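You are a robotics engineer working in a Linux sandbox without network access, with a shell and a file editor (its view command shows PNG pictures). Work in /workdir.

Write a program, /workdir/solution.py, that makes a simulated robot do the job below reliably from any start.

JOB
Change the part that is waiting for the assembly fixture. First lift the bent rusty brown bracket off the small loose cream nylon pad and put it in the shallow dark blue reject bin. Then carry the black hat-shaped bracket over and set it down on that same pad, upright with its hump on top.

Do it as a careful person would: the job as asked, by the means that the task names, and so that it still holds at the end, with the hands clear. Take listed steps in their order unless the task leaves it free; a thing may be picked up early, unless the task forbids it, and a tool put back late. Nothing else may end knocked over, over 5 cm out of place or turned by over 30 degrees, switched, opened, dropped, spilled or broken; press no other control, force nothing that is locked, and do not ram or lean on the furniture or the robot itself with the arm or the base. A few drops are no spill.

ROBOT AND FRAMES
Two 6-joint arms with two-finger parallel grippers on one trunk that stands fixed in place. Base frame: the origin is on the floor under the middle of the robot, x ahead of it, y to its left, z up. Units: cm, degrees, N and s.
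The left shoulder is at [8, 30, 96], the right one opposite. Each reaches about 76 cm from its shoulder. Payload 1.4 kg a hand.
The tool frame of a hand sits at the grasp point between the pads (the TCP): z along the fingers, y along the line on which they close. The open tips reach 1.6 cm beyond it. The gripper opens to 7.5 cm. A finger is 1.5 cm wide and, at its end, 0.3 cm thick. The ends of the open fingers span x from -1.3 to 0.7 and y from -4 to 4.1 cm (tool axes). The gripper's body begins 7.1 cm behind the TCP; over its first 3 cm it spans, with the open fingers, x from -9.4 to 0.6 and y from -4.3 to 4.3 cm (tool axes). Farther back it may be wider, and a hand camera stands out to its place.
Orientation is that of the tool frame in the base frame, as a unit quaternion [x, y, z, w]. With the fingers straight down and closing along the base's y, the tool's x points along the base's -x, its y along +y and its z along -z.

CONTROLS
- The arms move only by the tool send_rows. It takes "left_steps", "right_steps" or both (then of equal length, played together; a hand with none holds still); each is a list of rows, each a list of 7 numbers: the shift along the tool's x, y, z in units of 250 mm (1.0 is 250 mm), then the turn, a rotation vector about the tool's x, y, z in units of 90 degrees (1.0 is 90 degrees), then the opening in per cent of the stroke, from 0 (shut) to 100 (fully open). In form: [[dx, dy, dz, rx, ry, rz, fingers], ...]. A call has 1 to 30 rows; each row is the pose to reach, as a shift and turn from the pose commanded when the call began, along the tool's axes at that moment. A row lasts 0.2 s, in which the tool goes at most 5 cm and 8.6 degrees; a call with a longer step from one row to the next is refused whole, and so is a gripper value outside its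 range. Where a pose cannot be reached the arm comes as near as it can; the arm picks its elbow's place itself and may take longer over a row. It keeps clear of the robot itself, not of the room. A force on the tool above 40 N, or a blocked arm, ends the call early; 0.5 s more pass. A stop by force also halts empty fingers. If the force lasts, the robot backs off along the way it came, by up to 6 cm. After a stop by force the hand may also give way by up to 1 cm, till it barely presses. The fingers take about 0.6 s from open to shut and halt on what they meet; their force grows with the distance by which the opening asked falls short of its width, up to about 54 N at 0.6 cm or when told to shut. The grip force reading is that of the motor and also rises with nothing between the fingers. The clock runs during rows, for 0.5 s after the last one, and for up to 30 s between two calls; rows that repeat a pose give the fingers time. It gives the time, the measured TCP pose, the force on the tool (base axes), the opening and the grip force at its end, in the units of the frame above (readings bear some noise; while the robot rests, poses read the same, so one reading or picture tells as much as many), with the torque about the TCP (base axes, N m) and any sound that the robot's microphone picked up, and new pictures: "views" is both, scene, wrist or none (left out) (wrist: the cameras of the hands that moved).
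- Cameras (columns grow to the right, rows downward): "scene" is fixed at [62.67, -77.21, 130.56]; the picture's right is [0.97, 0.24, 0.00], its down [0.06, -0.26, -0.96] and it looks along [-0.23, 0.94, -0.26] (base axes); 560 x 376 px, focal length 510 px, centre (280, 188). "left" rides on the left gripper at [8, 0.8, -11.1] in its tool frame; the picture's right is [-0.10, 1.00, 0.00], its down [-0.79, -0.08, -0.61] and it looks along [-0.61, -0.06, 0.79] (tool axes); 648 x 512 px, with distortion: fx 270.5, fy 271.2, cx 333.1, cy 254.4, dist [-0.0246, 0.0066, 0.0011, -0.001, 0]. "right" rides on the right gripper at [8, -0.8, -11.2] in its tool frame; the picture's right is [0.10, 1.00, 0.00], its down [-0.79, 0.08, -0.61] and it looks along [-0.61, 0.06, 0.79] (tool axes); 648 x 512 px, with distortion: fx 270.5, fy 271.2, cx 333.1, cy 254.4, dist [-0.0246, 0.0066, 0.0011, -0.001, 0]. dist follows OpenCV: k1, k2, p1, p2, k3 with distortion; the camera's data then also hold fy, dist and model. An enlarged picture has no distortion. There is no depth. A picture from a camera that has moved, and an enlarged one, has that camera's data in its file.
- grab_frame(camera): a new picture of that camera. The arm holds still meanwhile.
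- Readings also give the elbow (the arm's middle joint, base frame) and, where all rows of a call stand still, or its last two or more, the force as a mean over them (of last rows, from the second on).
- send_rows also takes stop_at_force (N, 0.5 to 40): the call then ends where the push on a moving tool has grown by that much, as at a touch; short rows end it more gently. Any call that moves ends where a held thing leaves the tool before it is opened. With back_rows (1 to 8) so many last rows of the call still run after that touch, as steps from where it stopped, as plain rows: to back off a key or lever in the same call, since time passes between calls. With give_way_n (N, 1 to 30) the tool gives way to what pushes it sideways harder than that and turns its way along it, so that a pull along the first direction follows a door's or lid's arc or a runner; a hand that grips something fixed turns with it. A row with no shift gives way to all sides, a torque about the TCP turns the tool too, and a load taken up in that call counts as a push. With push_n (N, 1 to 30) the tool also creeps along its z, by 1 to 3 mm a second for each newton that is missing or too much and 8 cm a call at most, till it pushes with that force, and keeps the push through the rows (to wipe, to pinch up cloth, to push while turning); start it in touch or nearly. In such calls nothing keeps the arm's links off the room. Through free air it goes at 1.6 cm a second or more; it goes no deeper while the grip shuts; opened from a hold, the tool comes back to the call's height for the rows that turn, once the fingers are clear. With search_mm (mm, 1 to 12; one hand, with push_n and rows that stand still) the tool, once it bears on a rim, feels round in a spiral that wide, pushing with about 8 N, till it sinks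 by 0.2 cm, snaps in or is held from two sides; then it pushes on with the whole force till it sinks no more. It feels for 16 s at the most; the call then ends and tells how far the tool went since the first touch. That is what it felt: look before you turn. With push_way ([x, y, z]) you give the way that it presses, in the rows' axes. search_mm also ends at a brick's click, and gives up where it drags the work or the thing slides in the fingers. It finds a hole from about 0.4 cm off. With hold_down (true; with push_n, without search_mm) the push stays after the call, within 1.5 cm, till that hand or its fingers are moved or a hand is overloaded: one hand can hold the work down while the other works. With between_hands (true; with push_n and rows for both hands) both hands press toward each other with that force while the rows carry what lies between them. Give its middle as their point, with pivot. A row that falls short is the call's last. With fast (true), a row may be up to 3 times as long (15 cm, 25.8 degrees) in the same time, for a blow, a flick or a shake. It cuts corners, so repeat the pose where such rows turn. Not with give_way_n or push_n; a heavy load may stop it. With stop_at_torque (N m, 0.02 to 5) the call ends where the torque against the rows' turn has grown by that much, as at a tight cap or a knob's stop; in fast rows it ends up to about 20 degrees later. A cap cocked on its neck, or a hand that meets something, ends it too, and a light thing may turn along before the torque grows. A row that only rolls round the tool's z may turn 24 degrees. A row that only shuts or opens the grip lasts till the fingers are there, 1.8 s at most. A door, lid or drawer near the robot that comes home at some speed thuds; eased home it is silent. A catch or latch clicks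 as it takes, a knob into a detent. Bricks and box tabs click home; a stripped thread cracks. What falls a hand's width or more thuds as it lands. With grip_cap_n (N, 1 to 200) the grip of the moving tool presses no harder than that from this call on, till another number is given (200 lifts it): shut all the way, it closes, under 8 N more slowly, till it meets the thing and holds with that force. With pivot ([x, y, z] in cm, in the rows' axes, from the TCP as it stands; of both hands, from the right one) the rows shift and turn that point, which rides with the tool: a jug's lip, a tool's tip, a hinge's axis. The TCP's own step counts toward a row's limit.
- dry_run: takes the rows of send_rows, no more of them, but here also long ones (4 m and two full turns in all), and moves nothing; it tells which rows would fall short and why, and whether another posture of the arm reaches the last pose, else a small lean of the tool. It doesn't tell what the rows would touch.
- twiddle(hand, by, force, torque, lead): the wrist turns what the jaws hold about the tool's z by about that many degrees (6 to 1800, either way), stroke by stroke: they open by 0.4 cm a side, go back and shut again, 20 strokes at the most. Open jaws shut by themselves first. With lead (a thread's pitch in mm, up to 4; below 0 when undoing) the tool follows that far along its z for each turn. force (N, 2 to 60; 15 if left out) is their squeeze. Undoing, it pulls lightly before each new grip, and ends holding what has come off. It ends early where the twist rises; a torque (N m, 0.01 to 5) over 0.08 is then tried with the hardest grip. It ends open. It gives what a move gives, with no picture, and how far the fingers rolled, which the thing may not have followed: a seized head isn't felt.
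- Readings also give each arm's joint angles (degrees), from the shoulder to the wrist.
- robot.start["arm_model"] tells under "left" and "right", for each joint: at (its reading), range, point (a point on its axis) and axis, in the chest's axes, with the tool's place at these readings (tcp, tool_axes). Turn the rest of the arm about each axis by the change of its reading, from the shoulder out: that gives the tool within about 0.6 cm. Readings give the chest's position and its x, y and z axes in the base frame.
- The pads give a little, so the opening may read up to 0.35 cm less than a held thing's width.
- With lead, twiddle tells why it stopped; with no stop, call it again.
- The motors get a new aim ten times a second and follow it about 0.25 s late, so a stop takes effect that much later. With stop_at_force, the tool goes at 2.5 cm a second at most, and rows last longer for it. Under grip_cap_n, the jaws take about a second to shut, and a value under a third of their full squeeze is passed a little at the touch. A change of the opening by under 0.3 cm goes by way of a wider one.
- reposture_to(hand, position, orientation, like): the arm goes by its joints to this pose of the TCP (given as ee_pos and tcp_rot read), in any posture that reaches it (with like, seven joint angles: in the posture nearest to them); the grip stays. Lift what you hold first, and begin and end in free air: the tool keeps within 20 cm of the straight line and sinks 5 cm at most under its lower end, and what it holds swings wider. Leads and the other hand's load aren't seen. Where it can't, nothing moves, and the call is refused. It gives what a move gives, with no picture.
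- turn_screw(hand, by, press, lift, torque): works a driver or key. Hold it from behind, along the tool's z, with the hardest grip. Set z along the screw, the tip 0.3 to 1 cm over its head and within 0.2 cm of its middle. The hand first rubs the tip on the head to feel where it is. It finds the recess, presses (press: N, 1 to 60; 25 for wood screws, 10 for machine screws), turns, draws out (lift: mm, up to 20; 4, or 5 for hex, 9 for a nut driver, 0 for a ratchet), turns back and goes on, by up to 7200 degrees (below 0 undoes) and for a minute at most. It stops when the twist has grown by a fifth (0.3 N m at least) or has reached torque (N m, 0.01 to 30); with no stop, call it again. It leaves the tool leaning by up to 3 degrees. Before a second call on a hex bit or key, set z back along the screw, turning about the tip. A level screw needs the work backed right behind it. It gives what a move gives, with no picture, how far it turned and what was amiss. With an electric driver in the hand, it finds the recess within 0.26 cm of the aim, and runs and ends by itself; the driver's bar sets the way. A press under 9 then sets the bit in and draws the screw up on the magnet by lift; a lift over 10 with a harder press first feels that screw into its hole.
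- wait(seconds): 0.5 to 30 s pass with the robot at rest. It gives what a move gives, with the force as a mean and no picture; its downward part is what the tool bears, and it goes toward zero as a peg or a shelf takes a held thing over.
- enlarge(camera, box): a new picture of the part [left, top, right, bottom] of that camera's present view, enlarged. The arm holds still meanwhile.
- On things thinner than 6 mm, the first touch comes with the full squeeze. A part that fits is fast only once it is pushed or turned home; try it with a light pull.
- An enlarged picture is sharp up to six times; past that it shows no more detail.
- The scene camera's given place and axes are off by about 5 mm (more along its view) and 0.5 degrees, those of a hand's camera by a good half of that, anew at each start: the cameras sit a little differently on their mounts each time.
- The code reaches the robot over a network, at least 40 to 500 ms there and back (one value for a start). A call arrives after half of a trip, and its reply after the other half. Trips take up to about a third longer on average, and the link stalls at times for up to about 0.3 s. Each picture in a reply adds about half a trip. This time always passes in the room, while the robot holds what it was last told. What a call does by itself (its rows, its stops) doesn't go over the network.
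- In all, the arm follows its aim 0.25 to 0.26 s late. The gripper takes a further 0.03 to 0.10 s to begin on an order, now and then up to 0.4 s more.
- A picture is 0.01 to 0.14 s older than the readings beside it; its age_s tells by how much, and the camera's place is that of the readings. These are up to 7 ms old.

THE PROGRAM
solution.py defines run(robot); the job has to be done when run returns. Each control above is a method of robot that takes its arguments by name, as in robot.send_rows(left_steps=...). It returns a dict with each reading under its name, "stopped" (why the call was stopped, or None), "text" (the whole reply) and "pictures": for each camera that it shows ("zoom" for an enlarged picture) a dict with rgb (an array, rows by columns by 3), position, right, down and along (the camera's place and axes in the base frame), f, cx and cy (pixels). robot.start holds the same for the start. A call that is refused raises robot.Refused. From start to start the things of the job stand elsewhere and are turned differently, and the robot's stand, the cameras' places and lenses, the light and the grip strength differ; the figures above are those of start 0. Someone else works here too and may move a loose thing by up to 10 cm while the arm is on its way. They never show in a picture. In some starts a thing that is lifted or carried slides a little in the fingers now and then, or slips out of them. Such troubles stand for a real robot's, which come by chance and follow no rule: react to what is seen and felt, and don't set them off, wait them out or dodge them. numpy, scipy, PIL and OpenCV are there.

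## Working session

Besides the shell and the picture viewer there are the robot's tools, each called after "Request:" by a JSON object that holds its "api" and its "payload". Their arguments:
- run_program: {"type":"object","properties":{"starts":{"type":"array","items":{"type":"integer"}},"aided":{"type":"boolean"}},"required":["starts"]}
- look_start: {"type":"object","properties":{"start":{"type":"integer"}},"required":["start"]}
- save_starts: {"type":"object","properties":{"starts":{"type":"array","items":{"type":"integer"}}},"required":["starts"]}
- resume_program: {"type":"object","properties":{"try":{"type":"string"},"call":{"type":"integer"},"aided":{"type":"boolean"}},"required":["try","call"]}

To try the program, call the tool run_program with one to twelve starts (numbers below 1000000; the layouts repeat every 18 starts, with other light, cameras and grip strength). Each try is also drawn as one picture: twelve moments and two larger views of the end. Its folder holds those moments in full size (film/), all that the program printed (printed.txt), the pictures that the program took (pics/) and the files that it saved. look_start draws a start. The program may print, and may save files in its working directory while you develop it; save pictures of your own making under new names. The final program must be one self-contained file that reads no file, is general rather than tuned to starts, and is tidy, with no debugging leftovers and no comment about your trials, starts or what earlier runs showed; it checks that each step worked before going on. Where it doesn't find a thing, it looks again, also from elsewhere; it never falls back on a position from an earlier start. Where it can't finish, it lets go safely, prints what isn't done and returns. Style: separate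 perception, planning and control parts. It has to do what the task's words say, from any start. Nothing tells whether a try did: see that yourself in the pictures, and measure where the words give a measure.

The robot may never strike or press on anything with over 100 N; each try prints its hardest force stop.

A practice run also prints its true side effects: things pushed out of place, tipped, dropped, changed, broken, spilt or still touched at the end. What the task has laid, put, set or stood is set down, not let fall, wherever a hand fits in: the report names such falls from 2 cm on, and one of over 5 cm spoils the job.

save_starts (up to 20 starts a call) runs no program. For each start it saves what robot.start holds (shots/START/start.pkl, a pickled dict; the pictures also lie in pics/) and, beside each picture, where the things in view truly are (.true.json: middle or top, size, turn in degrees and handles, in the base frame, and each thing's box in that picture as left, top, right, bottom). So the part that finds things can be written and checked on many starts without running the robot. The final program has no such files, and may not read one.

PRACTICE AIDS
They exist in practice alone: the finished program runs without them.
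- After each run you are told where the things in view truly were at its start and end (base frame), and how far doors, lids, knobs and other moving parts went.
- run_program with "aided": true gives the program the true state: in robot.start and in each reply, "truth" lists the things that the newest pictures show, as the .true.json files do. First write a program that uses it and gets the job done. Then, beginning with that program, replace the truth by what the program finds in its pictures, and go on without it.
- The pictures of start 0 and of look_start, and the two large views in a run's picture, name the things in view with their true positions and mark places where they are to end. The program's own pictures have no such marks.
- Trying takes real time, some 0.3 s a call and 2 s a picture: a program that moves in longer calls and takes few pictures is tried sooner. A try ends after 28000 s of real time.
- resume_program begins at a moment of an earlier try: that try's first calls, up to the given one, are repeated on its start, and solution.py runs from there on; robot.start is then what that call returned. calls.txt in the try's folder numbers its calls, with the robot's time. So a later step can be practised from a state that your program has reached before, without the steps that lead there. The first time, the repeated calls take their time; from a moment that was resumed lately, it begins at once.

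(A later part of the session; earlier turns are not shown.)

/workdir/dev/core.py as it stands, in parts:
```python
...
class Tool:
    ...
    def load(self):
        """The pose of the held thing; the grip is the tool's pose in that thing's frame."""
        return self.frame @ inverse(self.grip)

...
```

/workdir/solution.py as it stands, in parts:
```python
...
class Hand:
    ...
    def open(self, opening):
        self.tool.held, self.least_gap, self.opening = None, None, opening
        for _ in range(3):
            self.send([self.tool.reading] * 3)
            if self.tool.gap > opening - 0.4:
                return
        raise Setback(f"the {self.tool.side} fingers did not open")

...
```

Request:
{"api": "run_program", "payload": {"starts": [700,701,702,703,704,705,706,707,708,709,710,711]}}

```text
start 700: the program ran to its end; ended at 203 s after 126 calls; force stops 0; side effects: none; picture: runs/063_start700/film.png
truly, at the start (base frame, cm): bent rusty bracket middle [53.0, -7.2, 91.9], turned -90.0 degrees; blue reject bin middle [43.4, 24.4, 95.0], turned 8.0 degrees; black hat bracket middle [36.3, -19.8, 91.1], turned -14.0 degrees; spare nylon rest pad middle [53.0, -7.4, 90.7], turned -90.0 degrees; fixture clamp switch middle [63.3, -49.0, 98.8], turned to 0.0 degrees (shut 0.0, open 90.0)
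truly, at the end (base frame, cm): bent rusty bracket middle [43.3, 19.7, 91.5], turned -82.0 degrees; blue reject bin middle [43.4, 24.4, 95.0], turned 8.0 degrees; black hat bracket middle [53.1, -7.3, 92.5], turned -28.0 degrees; spare nylon rest pad middle [52.9, -7.5, 90.7], turned -90.0 degrees; fixture clamp switch middle [63.3, -49.0, 98.8], turned to 0.0 degrees (shut 0.0, open 90.0)
truly, parts that move: fixture clamp switch turns from 0 (shut) to 90 (open) degrees: 0 at the start, 0 to 0 on the way, 0 at the end; main switch turns from 0 (shut) to 90 (open) degrees: 90 at the start, 90 to 90 on the way, 90 at the end
Done: the rusty bracket is in the reject bin and the hat bracket stands on the pad.

start 701: the program ran to its end; ended at 231 s after 131 calls; force stops 0; side effects: none; picture: runs/063_start701/film.png
truly, at the start (base frame, cm): bent rusty bracket middle [68.0, -16.6, 91.9], turned -90.0 degrees; blue reject bin middle [57.8, 16.2, 95.0], turned 178.0 degrees; black hat bracket middle [59.8, -30.9, 91.1], turned 113.0 degrees; spare nylon rest pad middle [68.0, -16.8, 90.7], turned -90.0 degrees
truly, at the end (base frame, cm): bent rusty bracket middle [58.9, 11.8, 91.5], turned -73.0 degrees; blue reject bin middle [57.8, 16.2, 95.0], turned 178.0 degrees; black hat bracket middle [68.0, -17.5, 92.5], turned -147.0 degrees; spare nylon rest pad middle [68.0, -16.8, 90.7], turned -89.0 degrees
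truly, parts that move: fixture clamp switch turns from 0 (shut) to 90 (open) degrees: 0 at the start, 0 to 0 on the way, 0 at the end; main switch turns from 0 (shut) to 90 (open) degrees: 90 at the start, 90 to 90 on the way, 90 at the end; gun test button slides from 0 (shut) to 4 (open) mm: -0 at the start, -0 to -0 on the way, -0 at the end; far clamp switch turns from 0 (shut) to 90 (open) degrees: 90 at the start, 90 to 90 on the way, 90 at the end; front right clamp arm turns from 0 (shut) to 115 (open) degrees: 115 at the start, 115 to 115 on the way, 115 at the end
Done: the rusty bracket is in the reject bin and the hat bracket stands on the pad.

start 702: the program ran to its end; ended at 388 s after 224 calls; force stops 0; side effects: none; picture: runs/063_start702/film.png
truly, at the start (base frame, cm): bent rusty bracket middle [58.0, 14.8, 91.9], turned -90.0 degrees; blue reject bin middle [48.7, 49.7, 95.0], turned -25.0 degrees; black hat bracket middle [54.2, -9.8, 91.1], turned 64.0 degrees; spare nylon rest pad middle [58.0, 14.6, 90.7], turned -90.0 degrees
truly, at the end (base frame, cm): blue reject bin middle [48.7, 49.7, 95.0], turned -25.0 degrees; black hat bracket middle [58.5, 14.5, 92.5], turned 148.0 degrees; spare nylon rest pad middle [58.0, 14.5, 90.7], turned -90.0 degrees
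truly, parts that move: front left clamp arm turns from 0 (shut) to 115 (open) degrees: 115 at the start, 115 to 115 on the way, 115 at the end; fixture clamp switch turns from 0 (shut) to 90 (open) degrees: 0 at the start, 0 to 0 on the way, 0 at the end; main switch turns from 0 (shut) to 90 (open) degrees: 90 at the start, 90 to 90 on the way, 90 at the end; gun test button slides from 0 (shut) to 4 (open) mm: -0 at the start, -0 to -0 on the way, -0 at the end
Looking again: the hat bracket has slipped.
Looking again: the hat bracket has slipped.
Done: the rusty bracket is in the reject bin and the hat bracket stands on the pad.

start 703: the program ran to its end; ended at 208 s after 119 calls; force stops 0; side effects: none; picture: runs/063_start703/film.png
truly, at the start (base frame, cm): bent rusty bracket middle [58.0, 13.1, 91.9], turned -90.0 degrees; blue reject bin middle [48.9, 42.3, 95.0], turned -18.0 degrees; black hat bracket middle [58.1, 2.2, 91.1], turned -10.0 degrees; spare nylon rest pad middle [58.0, 12.9, 90.7], turned -90.0 degrees; fixture clamp switch middle [68.3, -44.0, 98.8], turned to 0.0 degrees (shut 0.0, open 90.0)
truly, at the end (base frame, cm): bent rusty bracket middle [50.1, 46.4, 91.5], turned 90.0 degrees; blue reject bin middle [48.9, 42.3, 95.0], turned -18.0 degrees; black hat bracket middle [58.5, 13.0, 92.5], turned 33.0 degrees; spare nylon rest pad middle [58.0, 12.6, 90.7], turned -91.0 degrees
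truly, parts that move: fixture clamp switch turns from 0 (shut) to 90 (open) degrees: 0 at the start, 0 to 0 on the way, 0 at the end; front left clamp arm turns from 0 (shut) to 115 (open) degrees: 115 at the start, 115 to 115 on the way, 115 at the end
Done: the rusty bracket is in the reject bin and the hat bracket stands on the pad.

start 704: the program ran to its end; ended at 294 s after 142 calls; force stops 0; side effects: none; picture: runs/063_start704/film.png
truly, at the start (base frame, cm): bent rusty bracket middle [63.0, -13.3, 91.9], turned -90.0 degrees; blue reject bin middle [52.7, 15.2, 95.0], turned -11.0 degrees; black hat bracket middle [50.6, -19.0, 91.1], turned 58.0 degrees; spare nylon rest pad middle [63.0, -13.5, 90.7], turned -90.0 degrees
truly, at the end (base frame, cm): blue reject bin middle [52.7, 15.2, 95.0], turned -11.0 degrees; black hat bracket middle [62.9, -13.4, 92.5], turned 32.0 degrees; spare nylon rest pad middle [62.9, -13.4, 90.7], turned -90.0 degrees
truly, parts that move: front left clamp arm turns from 0 (shut) to 115 (open) degrees: 115 at the start, 115 to 115 on the way, 115 at the end; fixture clamp switch turns from 0 (shut) to 90 (open) degrees: 0 at the start, 0 to 0 on the way, 0 at the end
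Looking again: the hat bracket has slipped.
Done: the rusty bracket is in the reject bin and the hat bracket stands on the pad.

start 705: the program ran to its end; ended at 247 s after 138 calls; force stops 0; side effects: none; picture: runs/063_start705/film.png
truly, at the start (base frame, cm): bent rusty bracket middle [68.0, -16.9, 91.9], turned -90.0 degrees; blue reject bin middle [60.6, 13.2, 95.0], turned -9.0 degrees; black hat bracket middle [58.2, -23.9, 91.1], turned -89.0 degrees; spare nylon rest pad middle [68.0, -17.1, 90.7], turned -90.0 degrees
truly, at the end (base frame, cm): bent rusty bracket middle [62.8, 8.4, 91.5], turned -83.0 degrees; blue reject bin middle [60.6, 13.2, 95.0], turned -10.0 degrees; black hat bracket middle [67.9, -18.2, 92.5], turned -57.0 degrees; spare nylon rest pad middle [67.9, -17.8, 90.7], turned -91.0 degrees
truly, parts that move: front left clamp arm turns from 0 (shut) to 115 (open) degrees: 115 at the start, 115 to 115 on the way, 115 at the end
Done: the rusty bracket is in the reject bin and the hat bracket stands on the pad.

start 706: the program ran to its end; ended at 445 s after 221 calls; force stops 0; side effects: none; picture: runs/063_start706/film.png
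truly, at the start (base frame, cm): bent rusty bracket middle [58.0, -5.0, 91.9], turned -90.0 degrees; blue reject bin middle [49.2, 24.0, 95.0], turned 167.0 degrees; black hat bracket middle [51.0, -32.8, 91.1], turned -68.0 degrees; spare nylon rest pad middle [58.0, -5.2, 90.7], turned -90.0 degrees
truly, at the end (base frame, cm): bent rusty bracket middle [50.6, 28.0, 91.5], turned 59.0 degrees; blue reject bin middle [49.2, 24.0, 95.0], turned 167.0 degrees; black hat bracket middle [59.1, -5.8, 92.5], turned 29.0 degrees; spare nylon rest pad middle [58.5, -5.5, 90.7], turned -88.0 degrees
truly, parts that move: front left clamp arm turns from 0 (shut) to 115 (open) degrees: 115 at the start, 115 to 115 on the way, 115 at the end; main switch turns from 0 (shut) to 90 (open) degrees: 90 at the start, 90 to 90 on the way, 90 at the end; fixture clamp switch turns from 0 (shut) to 90 (open) degrees: 0 at the start, 0 to 0 on the way, 0 at the end; gun test button slides from 0 (shut) to 4 (open) mm: -0 at the start, -0 to -0 on the way, -0 at the end
Looking again: the rusty bracket has slipped.
Looking again: the rusty bracket has slipped.
Looking again: the rusty bracket has slipped.
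Looking again: the rusty bracket has slipped.
Looking again: the hat bracket has slipped.
Done: the rusty bracket is in the reject bin and the hat bracket stands on the pad.

start 707: the program ran to its end; ended at 185 s after 99 calls; force stops 0; side effects: none; picture: runs/063_start707/film.png
truly, at the start (base frame, cm): bent rusty bracket middle [53.0, -7.3, 91.9], turned -90.0 degrees; blue reject bin middle [47.5, 17.0, 95.0], turned 7.0 degrees; black hat bracket middle [41.9, -16.5, 91.1], turned -96.0 degrees; spare nylon rest pad middle [53.0, -7.5, 90.7], turned -90.0 degrees
truly, at the end (base frame, cm): blue reject bin middle [47.5, 17.0, 95.0], turned 7.0 degrees; black hat bracket middle [53.2, -7.5, 92.5], turned -35.0 degrees; spare nylon rest pad middle [52.9, -7.5, 90.7], turned -90.0 degrees; fixture clamp switch middle [63.3, -49.0, 98.8], turned to 0.0 degrees (shut 0.0, open 90.0)
truly, parts that move: fixture clamp switch turns from 0 (shut) to 90 (open) degrees: 0 at the start, 0 to 0 on the way, 0 at the end; main switch turns from 0 (shut) to 90 (open) degrees: 90 at the start, 90 to 90 on the way, 90 at the end
Done: the rusty bracket is in the reject bin and the hat bracket stands on the pad.

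start 708: the program ran to its end; ended at 294 s after 167 calls; force stops 0; side effects: none; picture: runs/063_start708/film.png
truly, at the start (base frame, cm): bent rusty bracket middle [53.0, -6.1, 91.9], turned -90.0 degrees; blue reject bin middle [43.3, 26.5, 95.0], turned -13.0 degrees; black hat bracket middle [41.7, -25.2, 91.1], turned -55.0 degrees; spare nylon rest pad middle [53.0, -6.3, 90.7], turned -90.0 degrees
truly, at the end (base frame, cm): bent rusty bracket middle [43.4, 22.0, 91.5], turned -85.0 degrees; blue reject bin middle [43.3, 26.5, 95.0], turned -13.0 degrees; black hat bracket middle [52.7, -6.2, 92.5], turned -36.0 degrees; spare nylon rest pad middle [53.0, -6.3, 90.7], turned -90.0 degrees; fixture clamp switch middle [63.3, -44.0, 98.8], turned to 0.0 degrees (shut 0.0, open 90.0)
truly, parts that move: fixture clamp switch turns from 0 (shut) to 90 (open) degrees: 0 at the start, 0 to 0 on the way, 0 at the end; main switch turns from 0 (shut) to 90 (open) degrees: 90 at the start, 90 to 90 on the way, 90 at the end; front right clamp arm turns from 0 (shut) to 115 (open) degrees: 115 at the start, 115 to 115 on the way, 115 at the end; far clamp switch turns from 0 (shut) to 90 (open) degrees: 90 at the start, 90 to 90 on the way, 90 at the end; gun test button slides from 0 (shut) to 4 (open) mm: -0 at the start, -0 to -0 on the way, -0 at the end
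Looking again: the rusty bracket is not where it was.
Done: the rusty bracket is in the reject bin and the hat bracket stands on the pad.

start 709: the program ran to its end; ended at 245 s after 127 calls; force stops 0; side effects: none; picture: runs/063_start709/film.png
truly, at the start (base frame, cm): bent rusty bracket middle [58.0, -9.5, 91.9], turned -90.0 degrees; blue reject bin middle [51.8, 15.2, 95.0], turned -132.0 degrees; black hat bracket middle [50.6, -31.3, 91.1], turned -157.0 degrees; spare nylon rest pad middle [58.0, -9.7, 90.7], turned -90.0 degrees
truly, at the end (base frame, cm): bent rusty bracket middle [51.3, 12.9, 91.5], turned -60.0 degrees; blue reject bin middle [51.8, 15.2, 95.0], turned -131.0 degrees; black hat bracket middle [58.4, -10.1, 92.5], turned -148.0 degrees; spare nylon rest pad middle [57.9, -9.9, 90.7], turned -90.0 degrees
truly, parts that move: front right clamp arm turns from 0 (shut) to 115 (open) degrees: 115 at the start, 115 to 115 on the way, 115 at the end; main switch turns from 0 (shut) to 90 (open) degrees: 90 at the start, 90 to 90 on the way, 90 at the end; far clamp switch turns from 0 (shut) to 90 (open) degrees: 90 at the start, 90 to 90 on the way, 90 at the end
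Done: the rusty bracket is in the reject bin and the hat bracket stands on the pad.

start 710: the program ran to its end; ended at 211 s after 124 calls; force stops 0; side effects: none; picture: runs/063_start710/film.png
truly, at the start (base frame, cm): bent rusty bracket middle [58.0, -0.3, 91.9], turned -90.0 degrees; blue reject bin middle [49.6, 22.6, 95.0], turned -1.0 degrees; black hat bracket middle [50.5, -17.8, 91.1], turned 125.0 degrees; spare nylon rest pad middle [58.0, -0.5, 90.7], turned -90.0 degrees
truly, at the end (base frame, cm): bent rusty bracket middle [50.7, 35.2, 91.5], turned 75.0 degrees; blue reject bin middle [50.7, 30.5, 95.0], turned 3.0 degrees; black hat bracket middle [58.2, -0.6, 92.5], turned -147.0 degrees; spare nylon rest pad middle [57.9, -0.7, 90.7], turned -90.0 degrees
truly, parts that move: fixture clamp switch turns from 0 (shut) to 90 (open) degrees: 0 at the start, 0 to 0 on the way, 0 at the end; front left clamp arm turns from 0 (shut) to 115 (open) degrees: 115 at the start, 115 to 115 on the way, 115 at the end; main switch turns from 0 (shut) to 90 (open) degrees: 90 at the start, 90 to 90 on the way, 90 at the end; gun test button slides from 0 (shut) to 4 (open) mm: -0 at the start, -0 to -0 on the way, -0 at the end
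Done: the rusty bracket is in the reject bin and the hat bracket stands on the pad.

start 711: the program ran to its end; ended at 224 s after 138 calls; force stops 0; side effects: none; picture: runs/063_start711/film.png
truly, at the start (base frame, cm): bent rusty bracket middle [63.0, -4.4, 91.9], turned -90.0 degrees; blue reject bin middle [50.3, 35.3, 95.0], turned -179.0 degrees; black hat bracket middle [64.7, -27.5, 91.1], turned 0.0 degrees; spare nylon rest pad middle [63.0, -4.6, 90.7], turned -90.0 degrees; fixture clamp switch middle [73.3, -39.0, 98.8], turned to 0.0 degrees (shut 0.0, open 90.0)
truly, at the end (base frame, cm): bent rusty bracket middle [50.6, 31.2, 91.5], turned -71.0 degrees; blue reject bin middle [50.3, 35.3, 95.0], turned -179.0 degrees; black hat bracket middle [63.2, -4.7, 92.5], turned 29.0 degrees; spare nylon rest pad middle [62.8, -4.8, 90.7], turned -88.0 degrees
truly, parts that move: fixture clamp switch turns from 0 (shut) to 90 (open) degrees: 0 at the start, 0 to 0 on the way, 0 at the end; main switch turns from 0 (shut) to 90 (open) degrees: 90 at the start, 90 to 90 on the way, 90 at the end; front right clamp arm turns from 0 (shut) to 115 (open) degrees: 115 at the start, 115 to 115 on the way, 115 at the end; far clamp switch turns from 0 (shut) to 90 (open) degrees: 90 at the start, 90 to 90 on the way, 90 at the end; emergency stop button slides from 0 (shut) to 8 (open) mm: 0 at the start, 0 to 0 on the way, 0 at the end
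Looking again: the rusty bracket is not where it was.
Done: the rusty bracket is in the reject bin and the hat bracket stands on the pad.
```

```bash
cd /workdir; ls runs | tail -15; for s in 702 704 707; do d=$(ls -d runs/*start$s | tail -1); echo $d; cat $d/printed.txt; ls $d $d/pics | head -120; done
```

```text
060_start646
060_start647
062_start602
063_start700
063_start701
063_start702
063_start703
063_start704
063_start705
063_start706
063_start707
063_start708
063_start709
063_start710
063_start711
runs/063_start702
Looking again: the hat bracket has slipped.
Looking again: the hat bracket has slipped.
Done: the rusty bracket is in the reject bin and the hat bracket stands on the pad.
runs/063_start702:
calls.txt
film
film.png
pics
printed.txt
solution.py

runs/063_start702/pics:
000_left.json
000_left.png
000_right.json
000_right.png
000_scene.json
000_scene.png
006_scene.json
006_scene.png
007_zoom.json
007_zoom.png
011_left.json
011_left.png
012_zoom.json
012_zoom.png
016_scene.json
016_scene.png
017_zoom.json
017_zoom.png
018_zoom.json
018_zoom.png
019_zoom.json
019_zoom.png
020_scene.json
020_scene.png
021_zoom.json
021_zoom.png
022_zoom.json
022_zoom.png
026_zoom.json
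026_zoom.png
027_zoom.json
027_zoom.png
031_zoom.json
031_zoom.png
033_zoom.json
033_zoom.png
037_zoom.json
037_zoom.png
038_zoom.json
038_zoom.png
041_zoom.json
041_zoom.png
042_zoom.json
042_zoom.png
044_zoom.json
044_zoom.png
054_zoom.json
054_zoom.png
055_zoom.json
055_zoom.png
061_zoom.json
061_zoom.png
062_zoom.json
062_zoom.png
068_zoom.json
068_zoom.png
073_zoom.json
073_zoom.png
077_zoom.json
077_zoom.png
078_zoom.json
078_zoom.png
084_zoom.json
084_zoom.png
085_left.json
085_left.png
089_zoom.json
089_zoom.png
092_zoom.json
092_zoom.png
101_zoom.json
101_zoom.png
102_zoom.json
102_zoom.png
107_zoom.json
107_zoom.png
108_zoom.json
108_zoom.png
112_zoom.json
112_zoom.png
117_zoom.json
117_zoom.png
122_zoom.json
122_zoom.png
123_zoom.json
123_zoom.png
130_zoom.json
130_zoom.png
135_left.json
135_left.png
136_zoom.json
136_zoom.png
137_zoom.json
137_zoom.png
142_zoom.json
142_zoom.png
143_zoom.json
143_zoom.png
148_zoom.json
148_zoom.png
154_zoom.json
154_zoom.png
158_zoom.json
158_zoom.png
159_zoom.json
159_zoom.png
162_zoom.json
162_zoom.png
163_zoom.json
163_zoom.png
165_zoom.json
runs/063_start704
Looking again: the hat bracket has slipped.
Done: the rusty bracket is in the reject bin and the hat bracket stands on the pad.
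runs/063_start704:
calls.txt
film
film.png
pics
printed.txt
solution.py

runs/063_start704/pics:
000_left.json
000_left.png
000_right.json
000_right.png
000_scene.json
000_scene.png
007_scene.json
007_scene.png
008_zoom.json
008_zoom.png
012_left.json
012_left.png
013_zoom.json
013_zoom.png
017_scene.json
017_scene.png
018_zoom.json
018_zoom.png
019_scene.json
019_scene.png
020_zoom.json
020_zoom.png
021_zoom.json
021_zoom.png
025_zoom.json
025_zoom.png
026_zoom.json
026_zoom.png
030_zoom.json
030_zoom.png
034_zoom.json
034_zoom.png
038_zoom.json
038_zoom.png
039_zoom.json
039_zoom.png
041_zoom.json
041_zoom.png
043_zoom.json
043_zoom.png
045_zoom.json
045_zoom.png
060_zoom.json
060_zoom.png
061_zoom.json
061_zoom.png
065_zoom.json
065_zoom.png
066_zoom.json
066_zoom.png
071_zoom.json
071_zoom.png
077_zoom.json
077_zoom.png
081_zoom.json
081_zoom.png
082_zoom.json
082_zoom.png
086_zoom.json
086_zoom.png
087_right.json
087_right.png
090_zoom.json
090_zoom.png
101_zoom.json
101_zoom.png
102_zoom.json
102_zoom.png
106_zoom.json
106_zoom.png
107_zoom.json
107_zoom.png
109_zoom.json
109_zoom.png
113_zoom.json
113_zoom.png
117_zoom.json
117_zoom.png
118_zoom.json
118_zoom.png
124_zoom.json
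124_zoom.png
128_right.json
128_right.png
129_zoom.json
129_zoom.png
130_zoom.json
130_zoom.png
131_zoom.json
131_zoom.png
135_zoom.json
135_zoom.png
136_zoom.json
136_zoom.png
139_zoom.json
139_zoom.png
144_zoom.json
144_zoom.png
148_zoom.json
148_zoom.png
149_zoom.json
149_zoom.png
152_zoom.json
152_zoom.png
153_zoom.json
153_zoom.png
157_zoom.json
157_zoom.png
167_zoom.json
167_zoom.png
runs/063_start707
Done: the rusty bracket is in the reject bin and the hat bracket stands on the pad.
runs/063_start707:
calls.txt
film
film.png
pics
printed.txt
solution.py

runs/063_start707/pics:
000_left.json
000_left.png
000_right.json
000_right.png
000_scene.json
000_scene.png
006_scene.json
006_scene.png
007_zoom.json
007_zoom.png
011_left.json
011_left.png
012_zoom.json
012_zoom.png
016_scene.json
016_scene.png
017_zoom.json
017_zoom.png
018_scene.json
018_scene.png
019_zoom.json
019_zoom.png
020_zoom.json
020_zoom.png
026_zoom.json
026_zoom.png
027_zoom.json
027_zoom.png
032_zoom.json
032_zoom.png
033_zoom.json
033_zoom.png
039_zoom.json
039_zoom.png
045_zoom.json
045_zoom.png
050_zoom.json
050_zoom.png
051_zoom.json
051_zoom.png
057_zoom.json
057_zoom.png
058_right.json
058_right.png
060_zoom.json
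060_zoom.png
061_right.json
061_right.png
065_zoom.json
065_zoom.png
077_zoom.json
077_zoom.png
078_zoom.json
078_zoom.png
082_zoom.json
082_zoom.png
083_zoom.json
083_zoom.png
087_zoom.json
087_zoom.png
089_zoom.json
089_zoom.png
094_zoom.json
094_zoom.png
095_zoom.json
095_zoom.png
100_zoom.json
100_zoom.png
101_zoom.json
101_zoom.png
103_zoom.json
103_zoom.png
117_zoom.json
117_zoom.png
121_zoom.json
121_zoom.png
```

```bash
cd /workdir; cat > /tmp/mont.py <<'E'
from PIL import Image, ImageDraw
rows={702:['078_zoom','084_zoom','085_left','089_zoom'],704:['082_zoom','086_zoom','087_right','090_zoom'],707:['051_zoom','057_zoom','060_zoom','061_right']}
W,H=420,330
im=Image.new('RGB',(4*W,3*H))
d=ImageDraw.Draw(im)
for r,(s,ns) in enumerate(rows.items()):
    for c,n in enumerate(ns):
        p=Image.open(f'runs/063_start{s}/pics/{n}.png').convert('RGB'); p.thumbnail((W,H)); im.paste(p,(c*W,r*H)); d.text((c*W+4,r*H+4),f'{s} {n}',fill=(255,255,0))
im.save('/tmp/verify_bin.png')
E
python3 /tmp/mont.py; cmp solution.py runs/063_start702/solution.py && echo same; grep -n "open(\|np.load\|pickle\|imwrite\|truth\|\.save(" solution.py
```

```text
same
1485:            self.open(grasp.opening)
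1500:        self.open(release_opening(self.tool))
1502:    def open(self, opening):
1800:            hand.open(OPENING)
```

View /tmp/verify_bin.png

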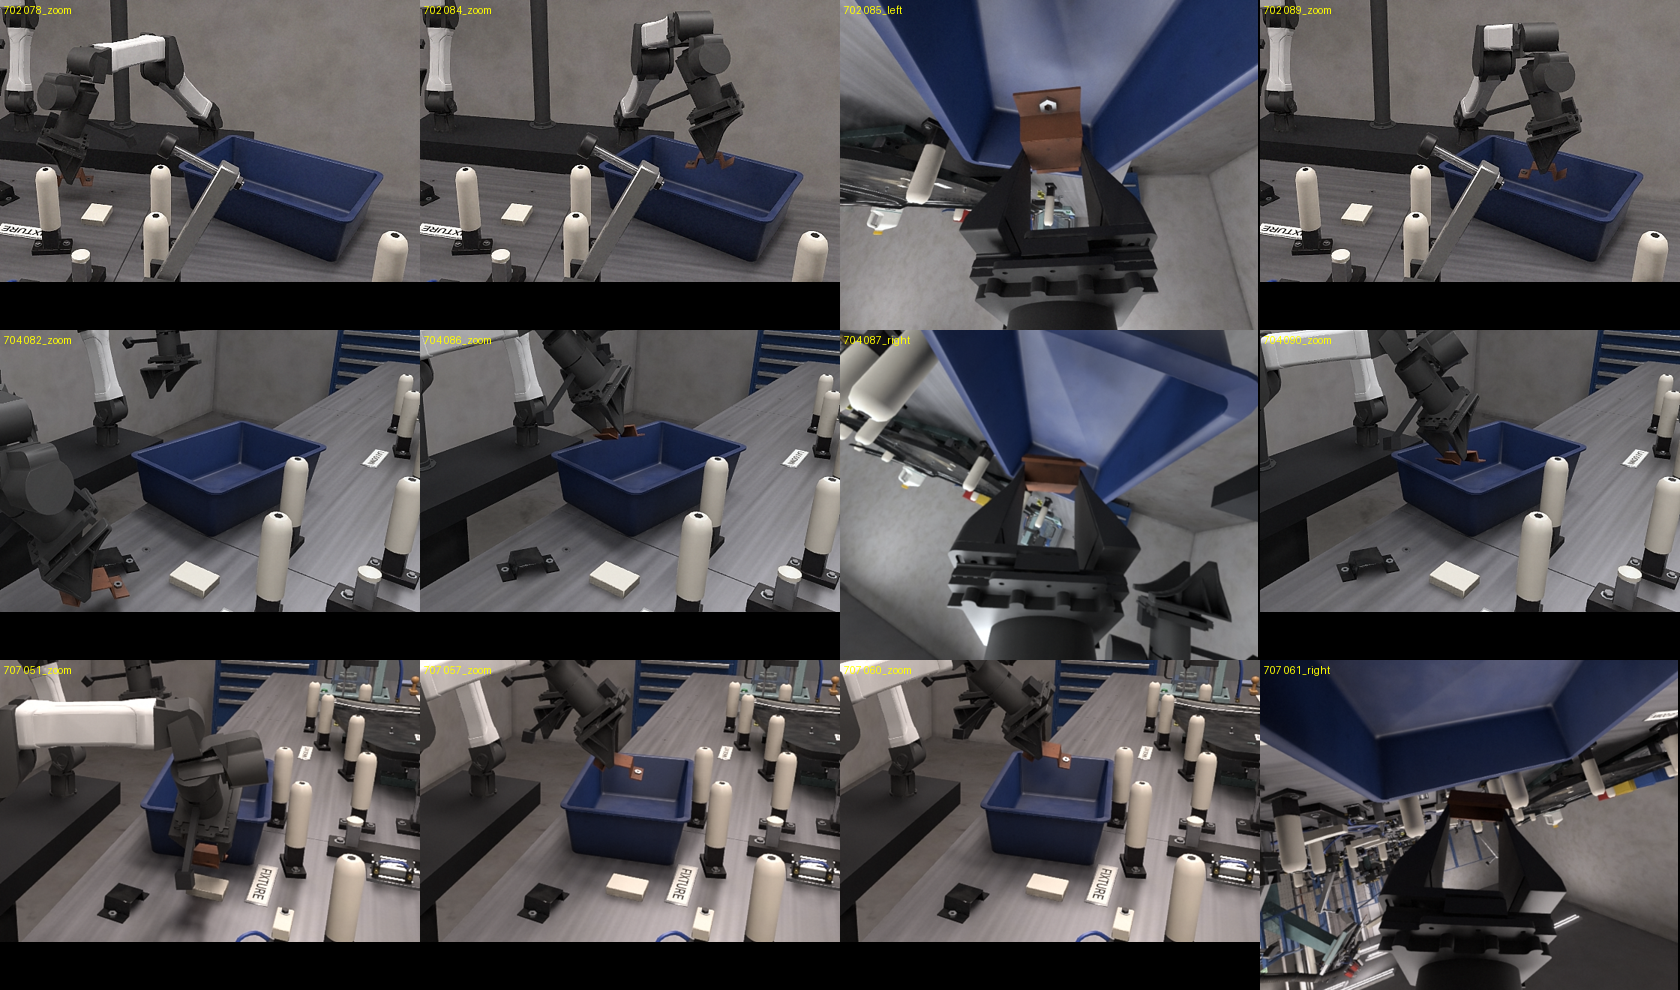

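```bash
cd /workdir; sed -i "s/^rows=.*/rows={702:['092_zoom','101_zoom','102_zoom','107_zoom'],704:['090_zoom','101_zoom','102_zoom','106_zoom'],707:['065_zoom','077_zoom','078_zoom','082_zoom']}/; s/verify_bin.png/verify_bin2.png/" /tmp/mont.py; python3 /tmp/mont.py
```

```text
(no output)
```

View /tmp/verify_bin2.png

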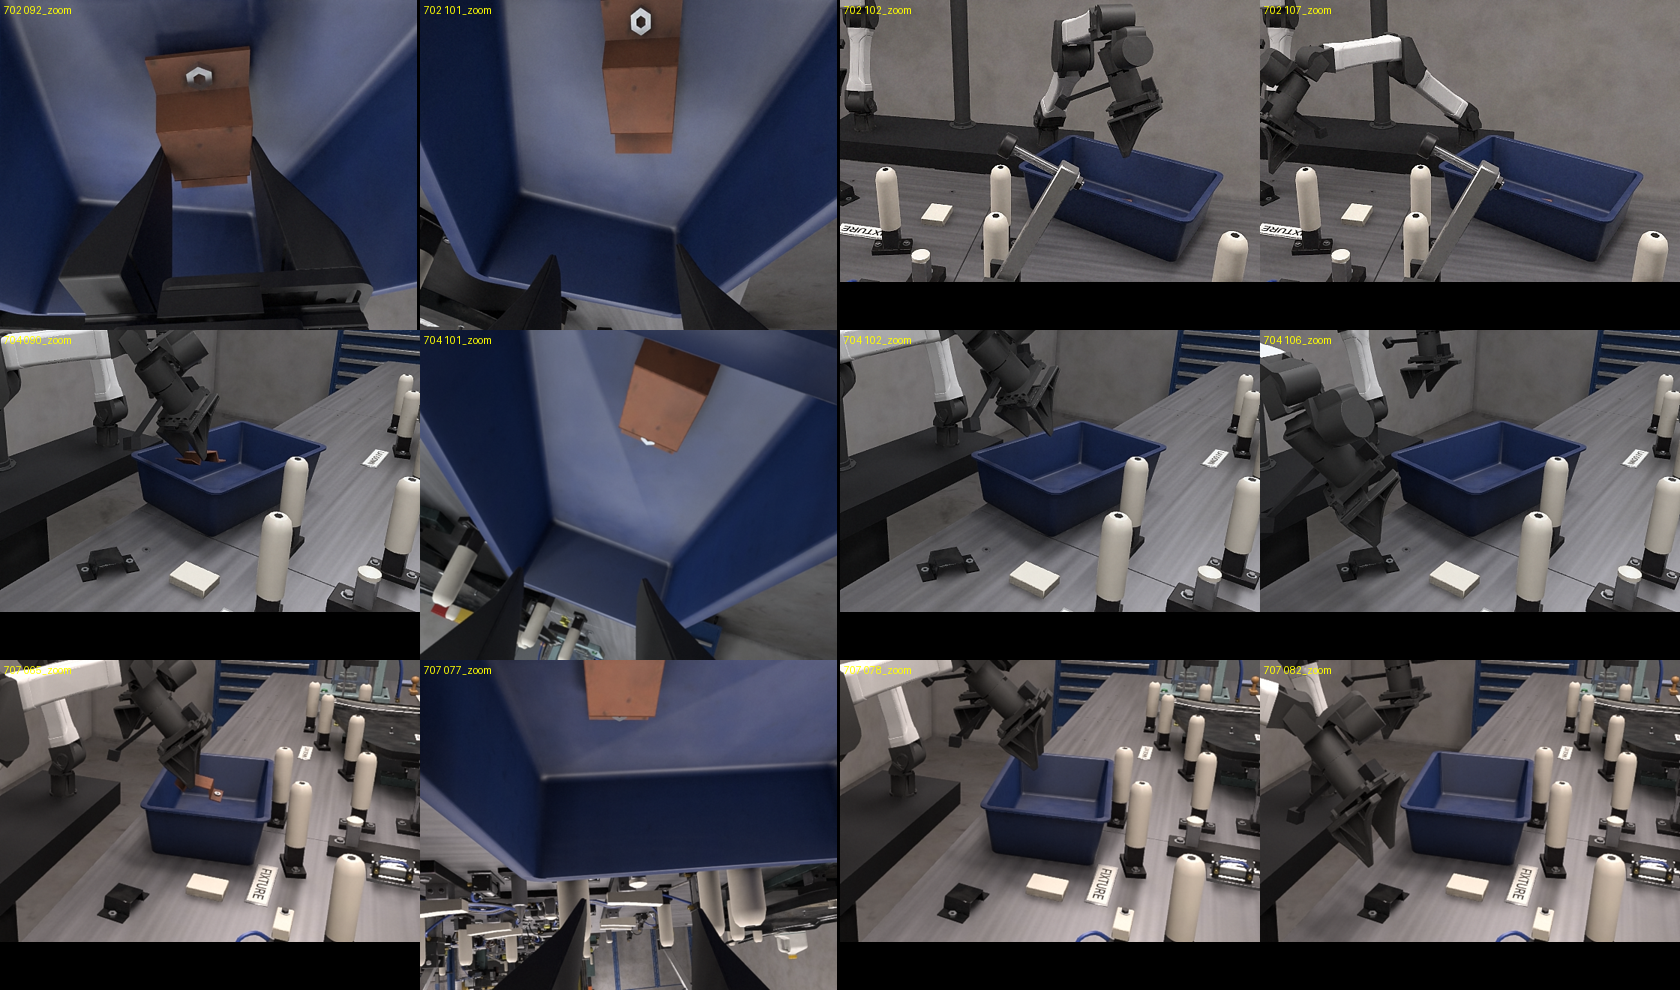

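```bash
cd /workdir; cat runs/063_start710/printed.txt; cat > /tmp/mont2.py <<'E'
from PIL import Image, ImageDraw
import glob, json, os, numpy as np
d0='runs/063_start710/pics/'
sp=np.array(json.load(open(d0+'000_scene.json'))['position'])
fs=[f for f in sorted(glob.glob(d0+'*.png')) if np.linalg.norm(np.array(json.load(open(f[:-4]+'.json'))['position'])-sp)<1]
print([os.path.basename(f) for f in fs])
fs=fs[:20]
W,H=400,270
im=Image.new('RGB',(4*W,((len(fs)+3)//4)*H)); d=ImageDraw.Draw(im)
for i,f in enumerate(fs):
    p=Image.open(f).convert('RGB'); p.thumbnail((W,H)); im.paste(p,(i%4*W,i//4*H)); d.text((i%4*W+4,i//4*H+4),os.path.basename(f),fill=(255,255,0))
im.save('/tmp/verify_710.png')
E
python3 /tmp/mont2.py
```

```text
Done: the rusty bracket is in the reject bin and the hat bracket stands on the pad.
['000_scene.png', '006_scene.png', '007_zoom.png', '012_zoom.png', '016_scene.png', '017_zoom.png', '018_scene.png', '019_zoom.png', '020_zoom.png', '021_zoom.png', '025_zoom.png', '041_zoom.png', '044_zoom.png', '060_zoom.png', '068_zoom.png', '082_zoom.png', '086_zoom.png', '091_zoom.png', '105_zoom.png', '113_zoom.png', '124_zoom.png', '128_zoom.png', '132_zoom.png']
```

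View /tmp/verify_710.png

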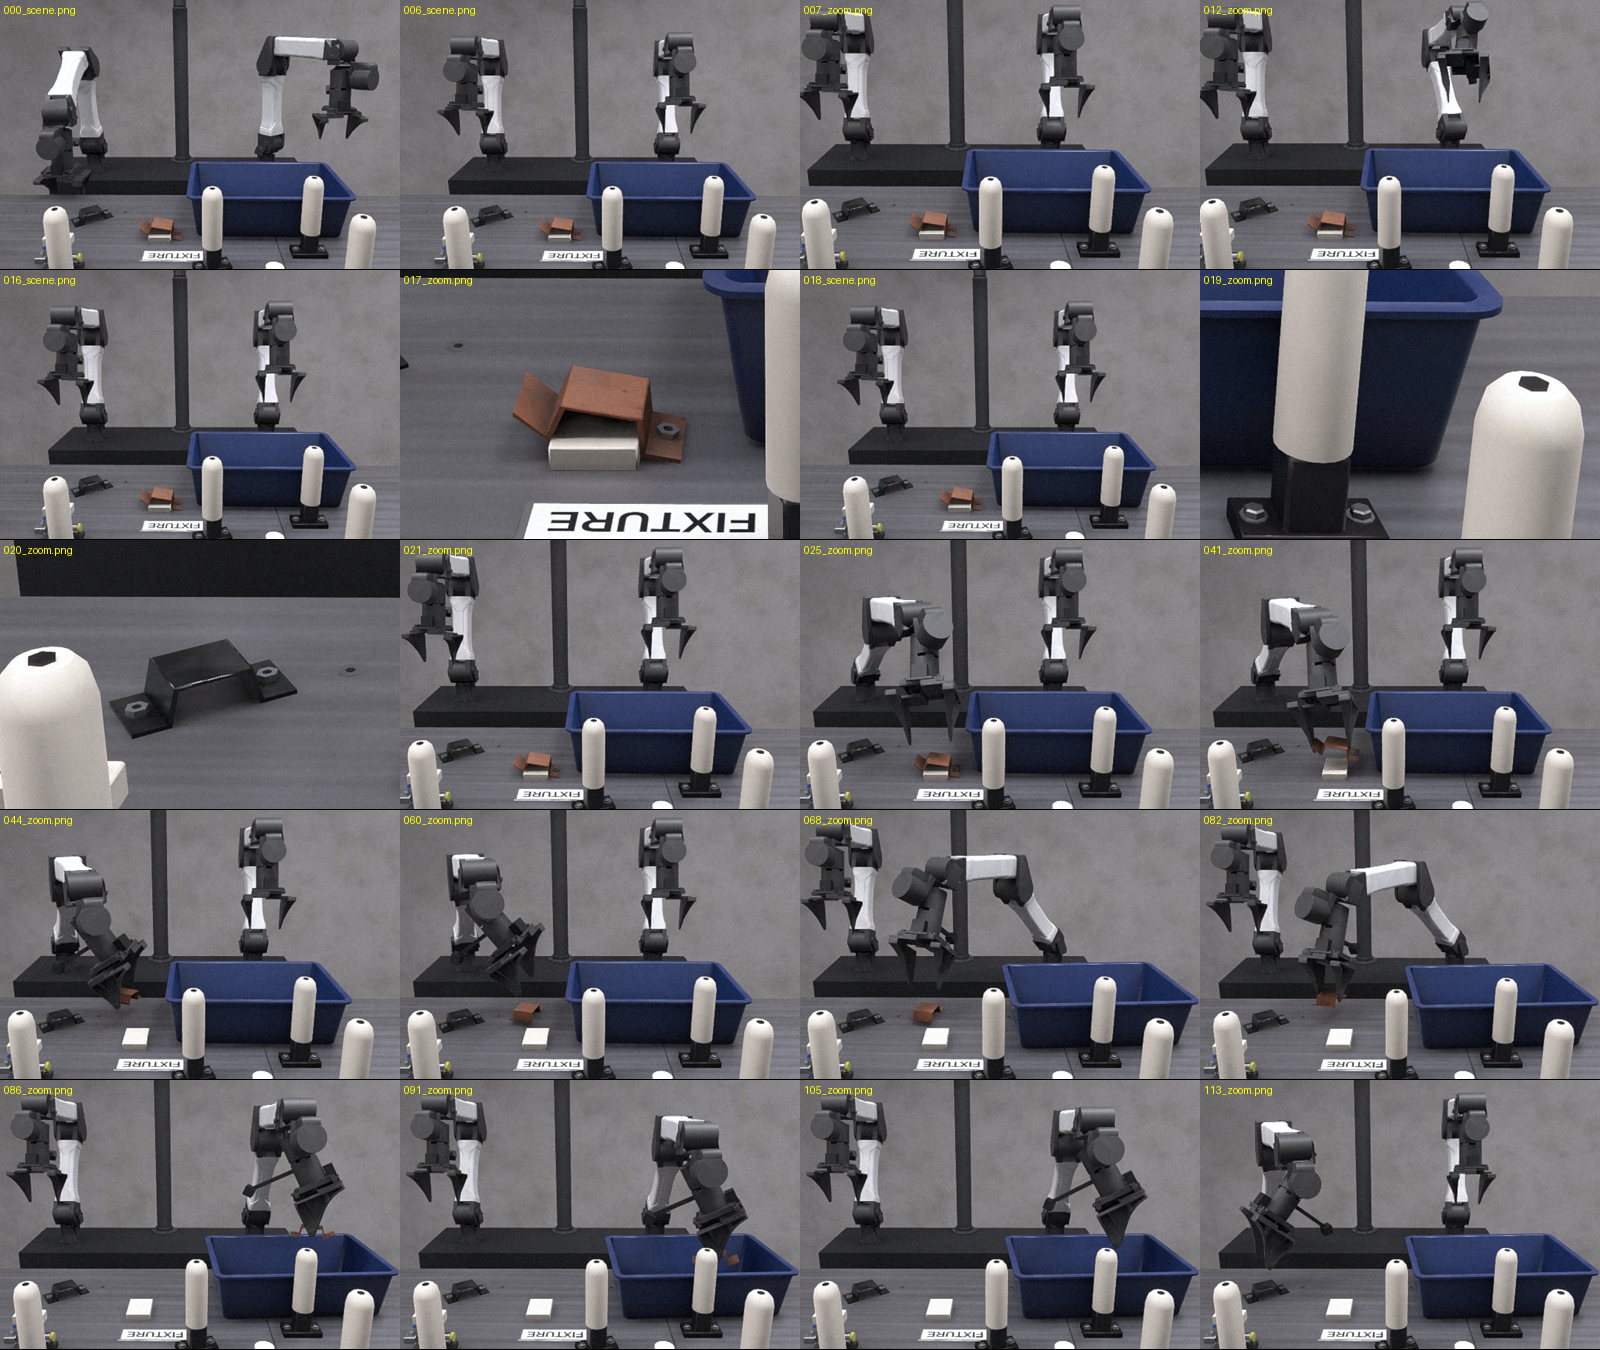

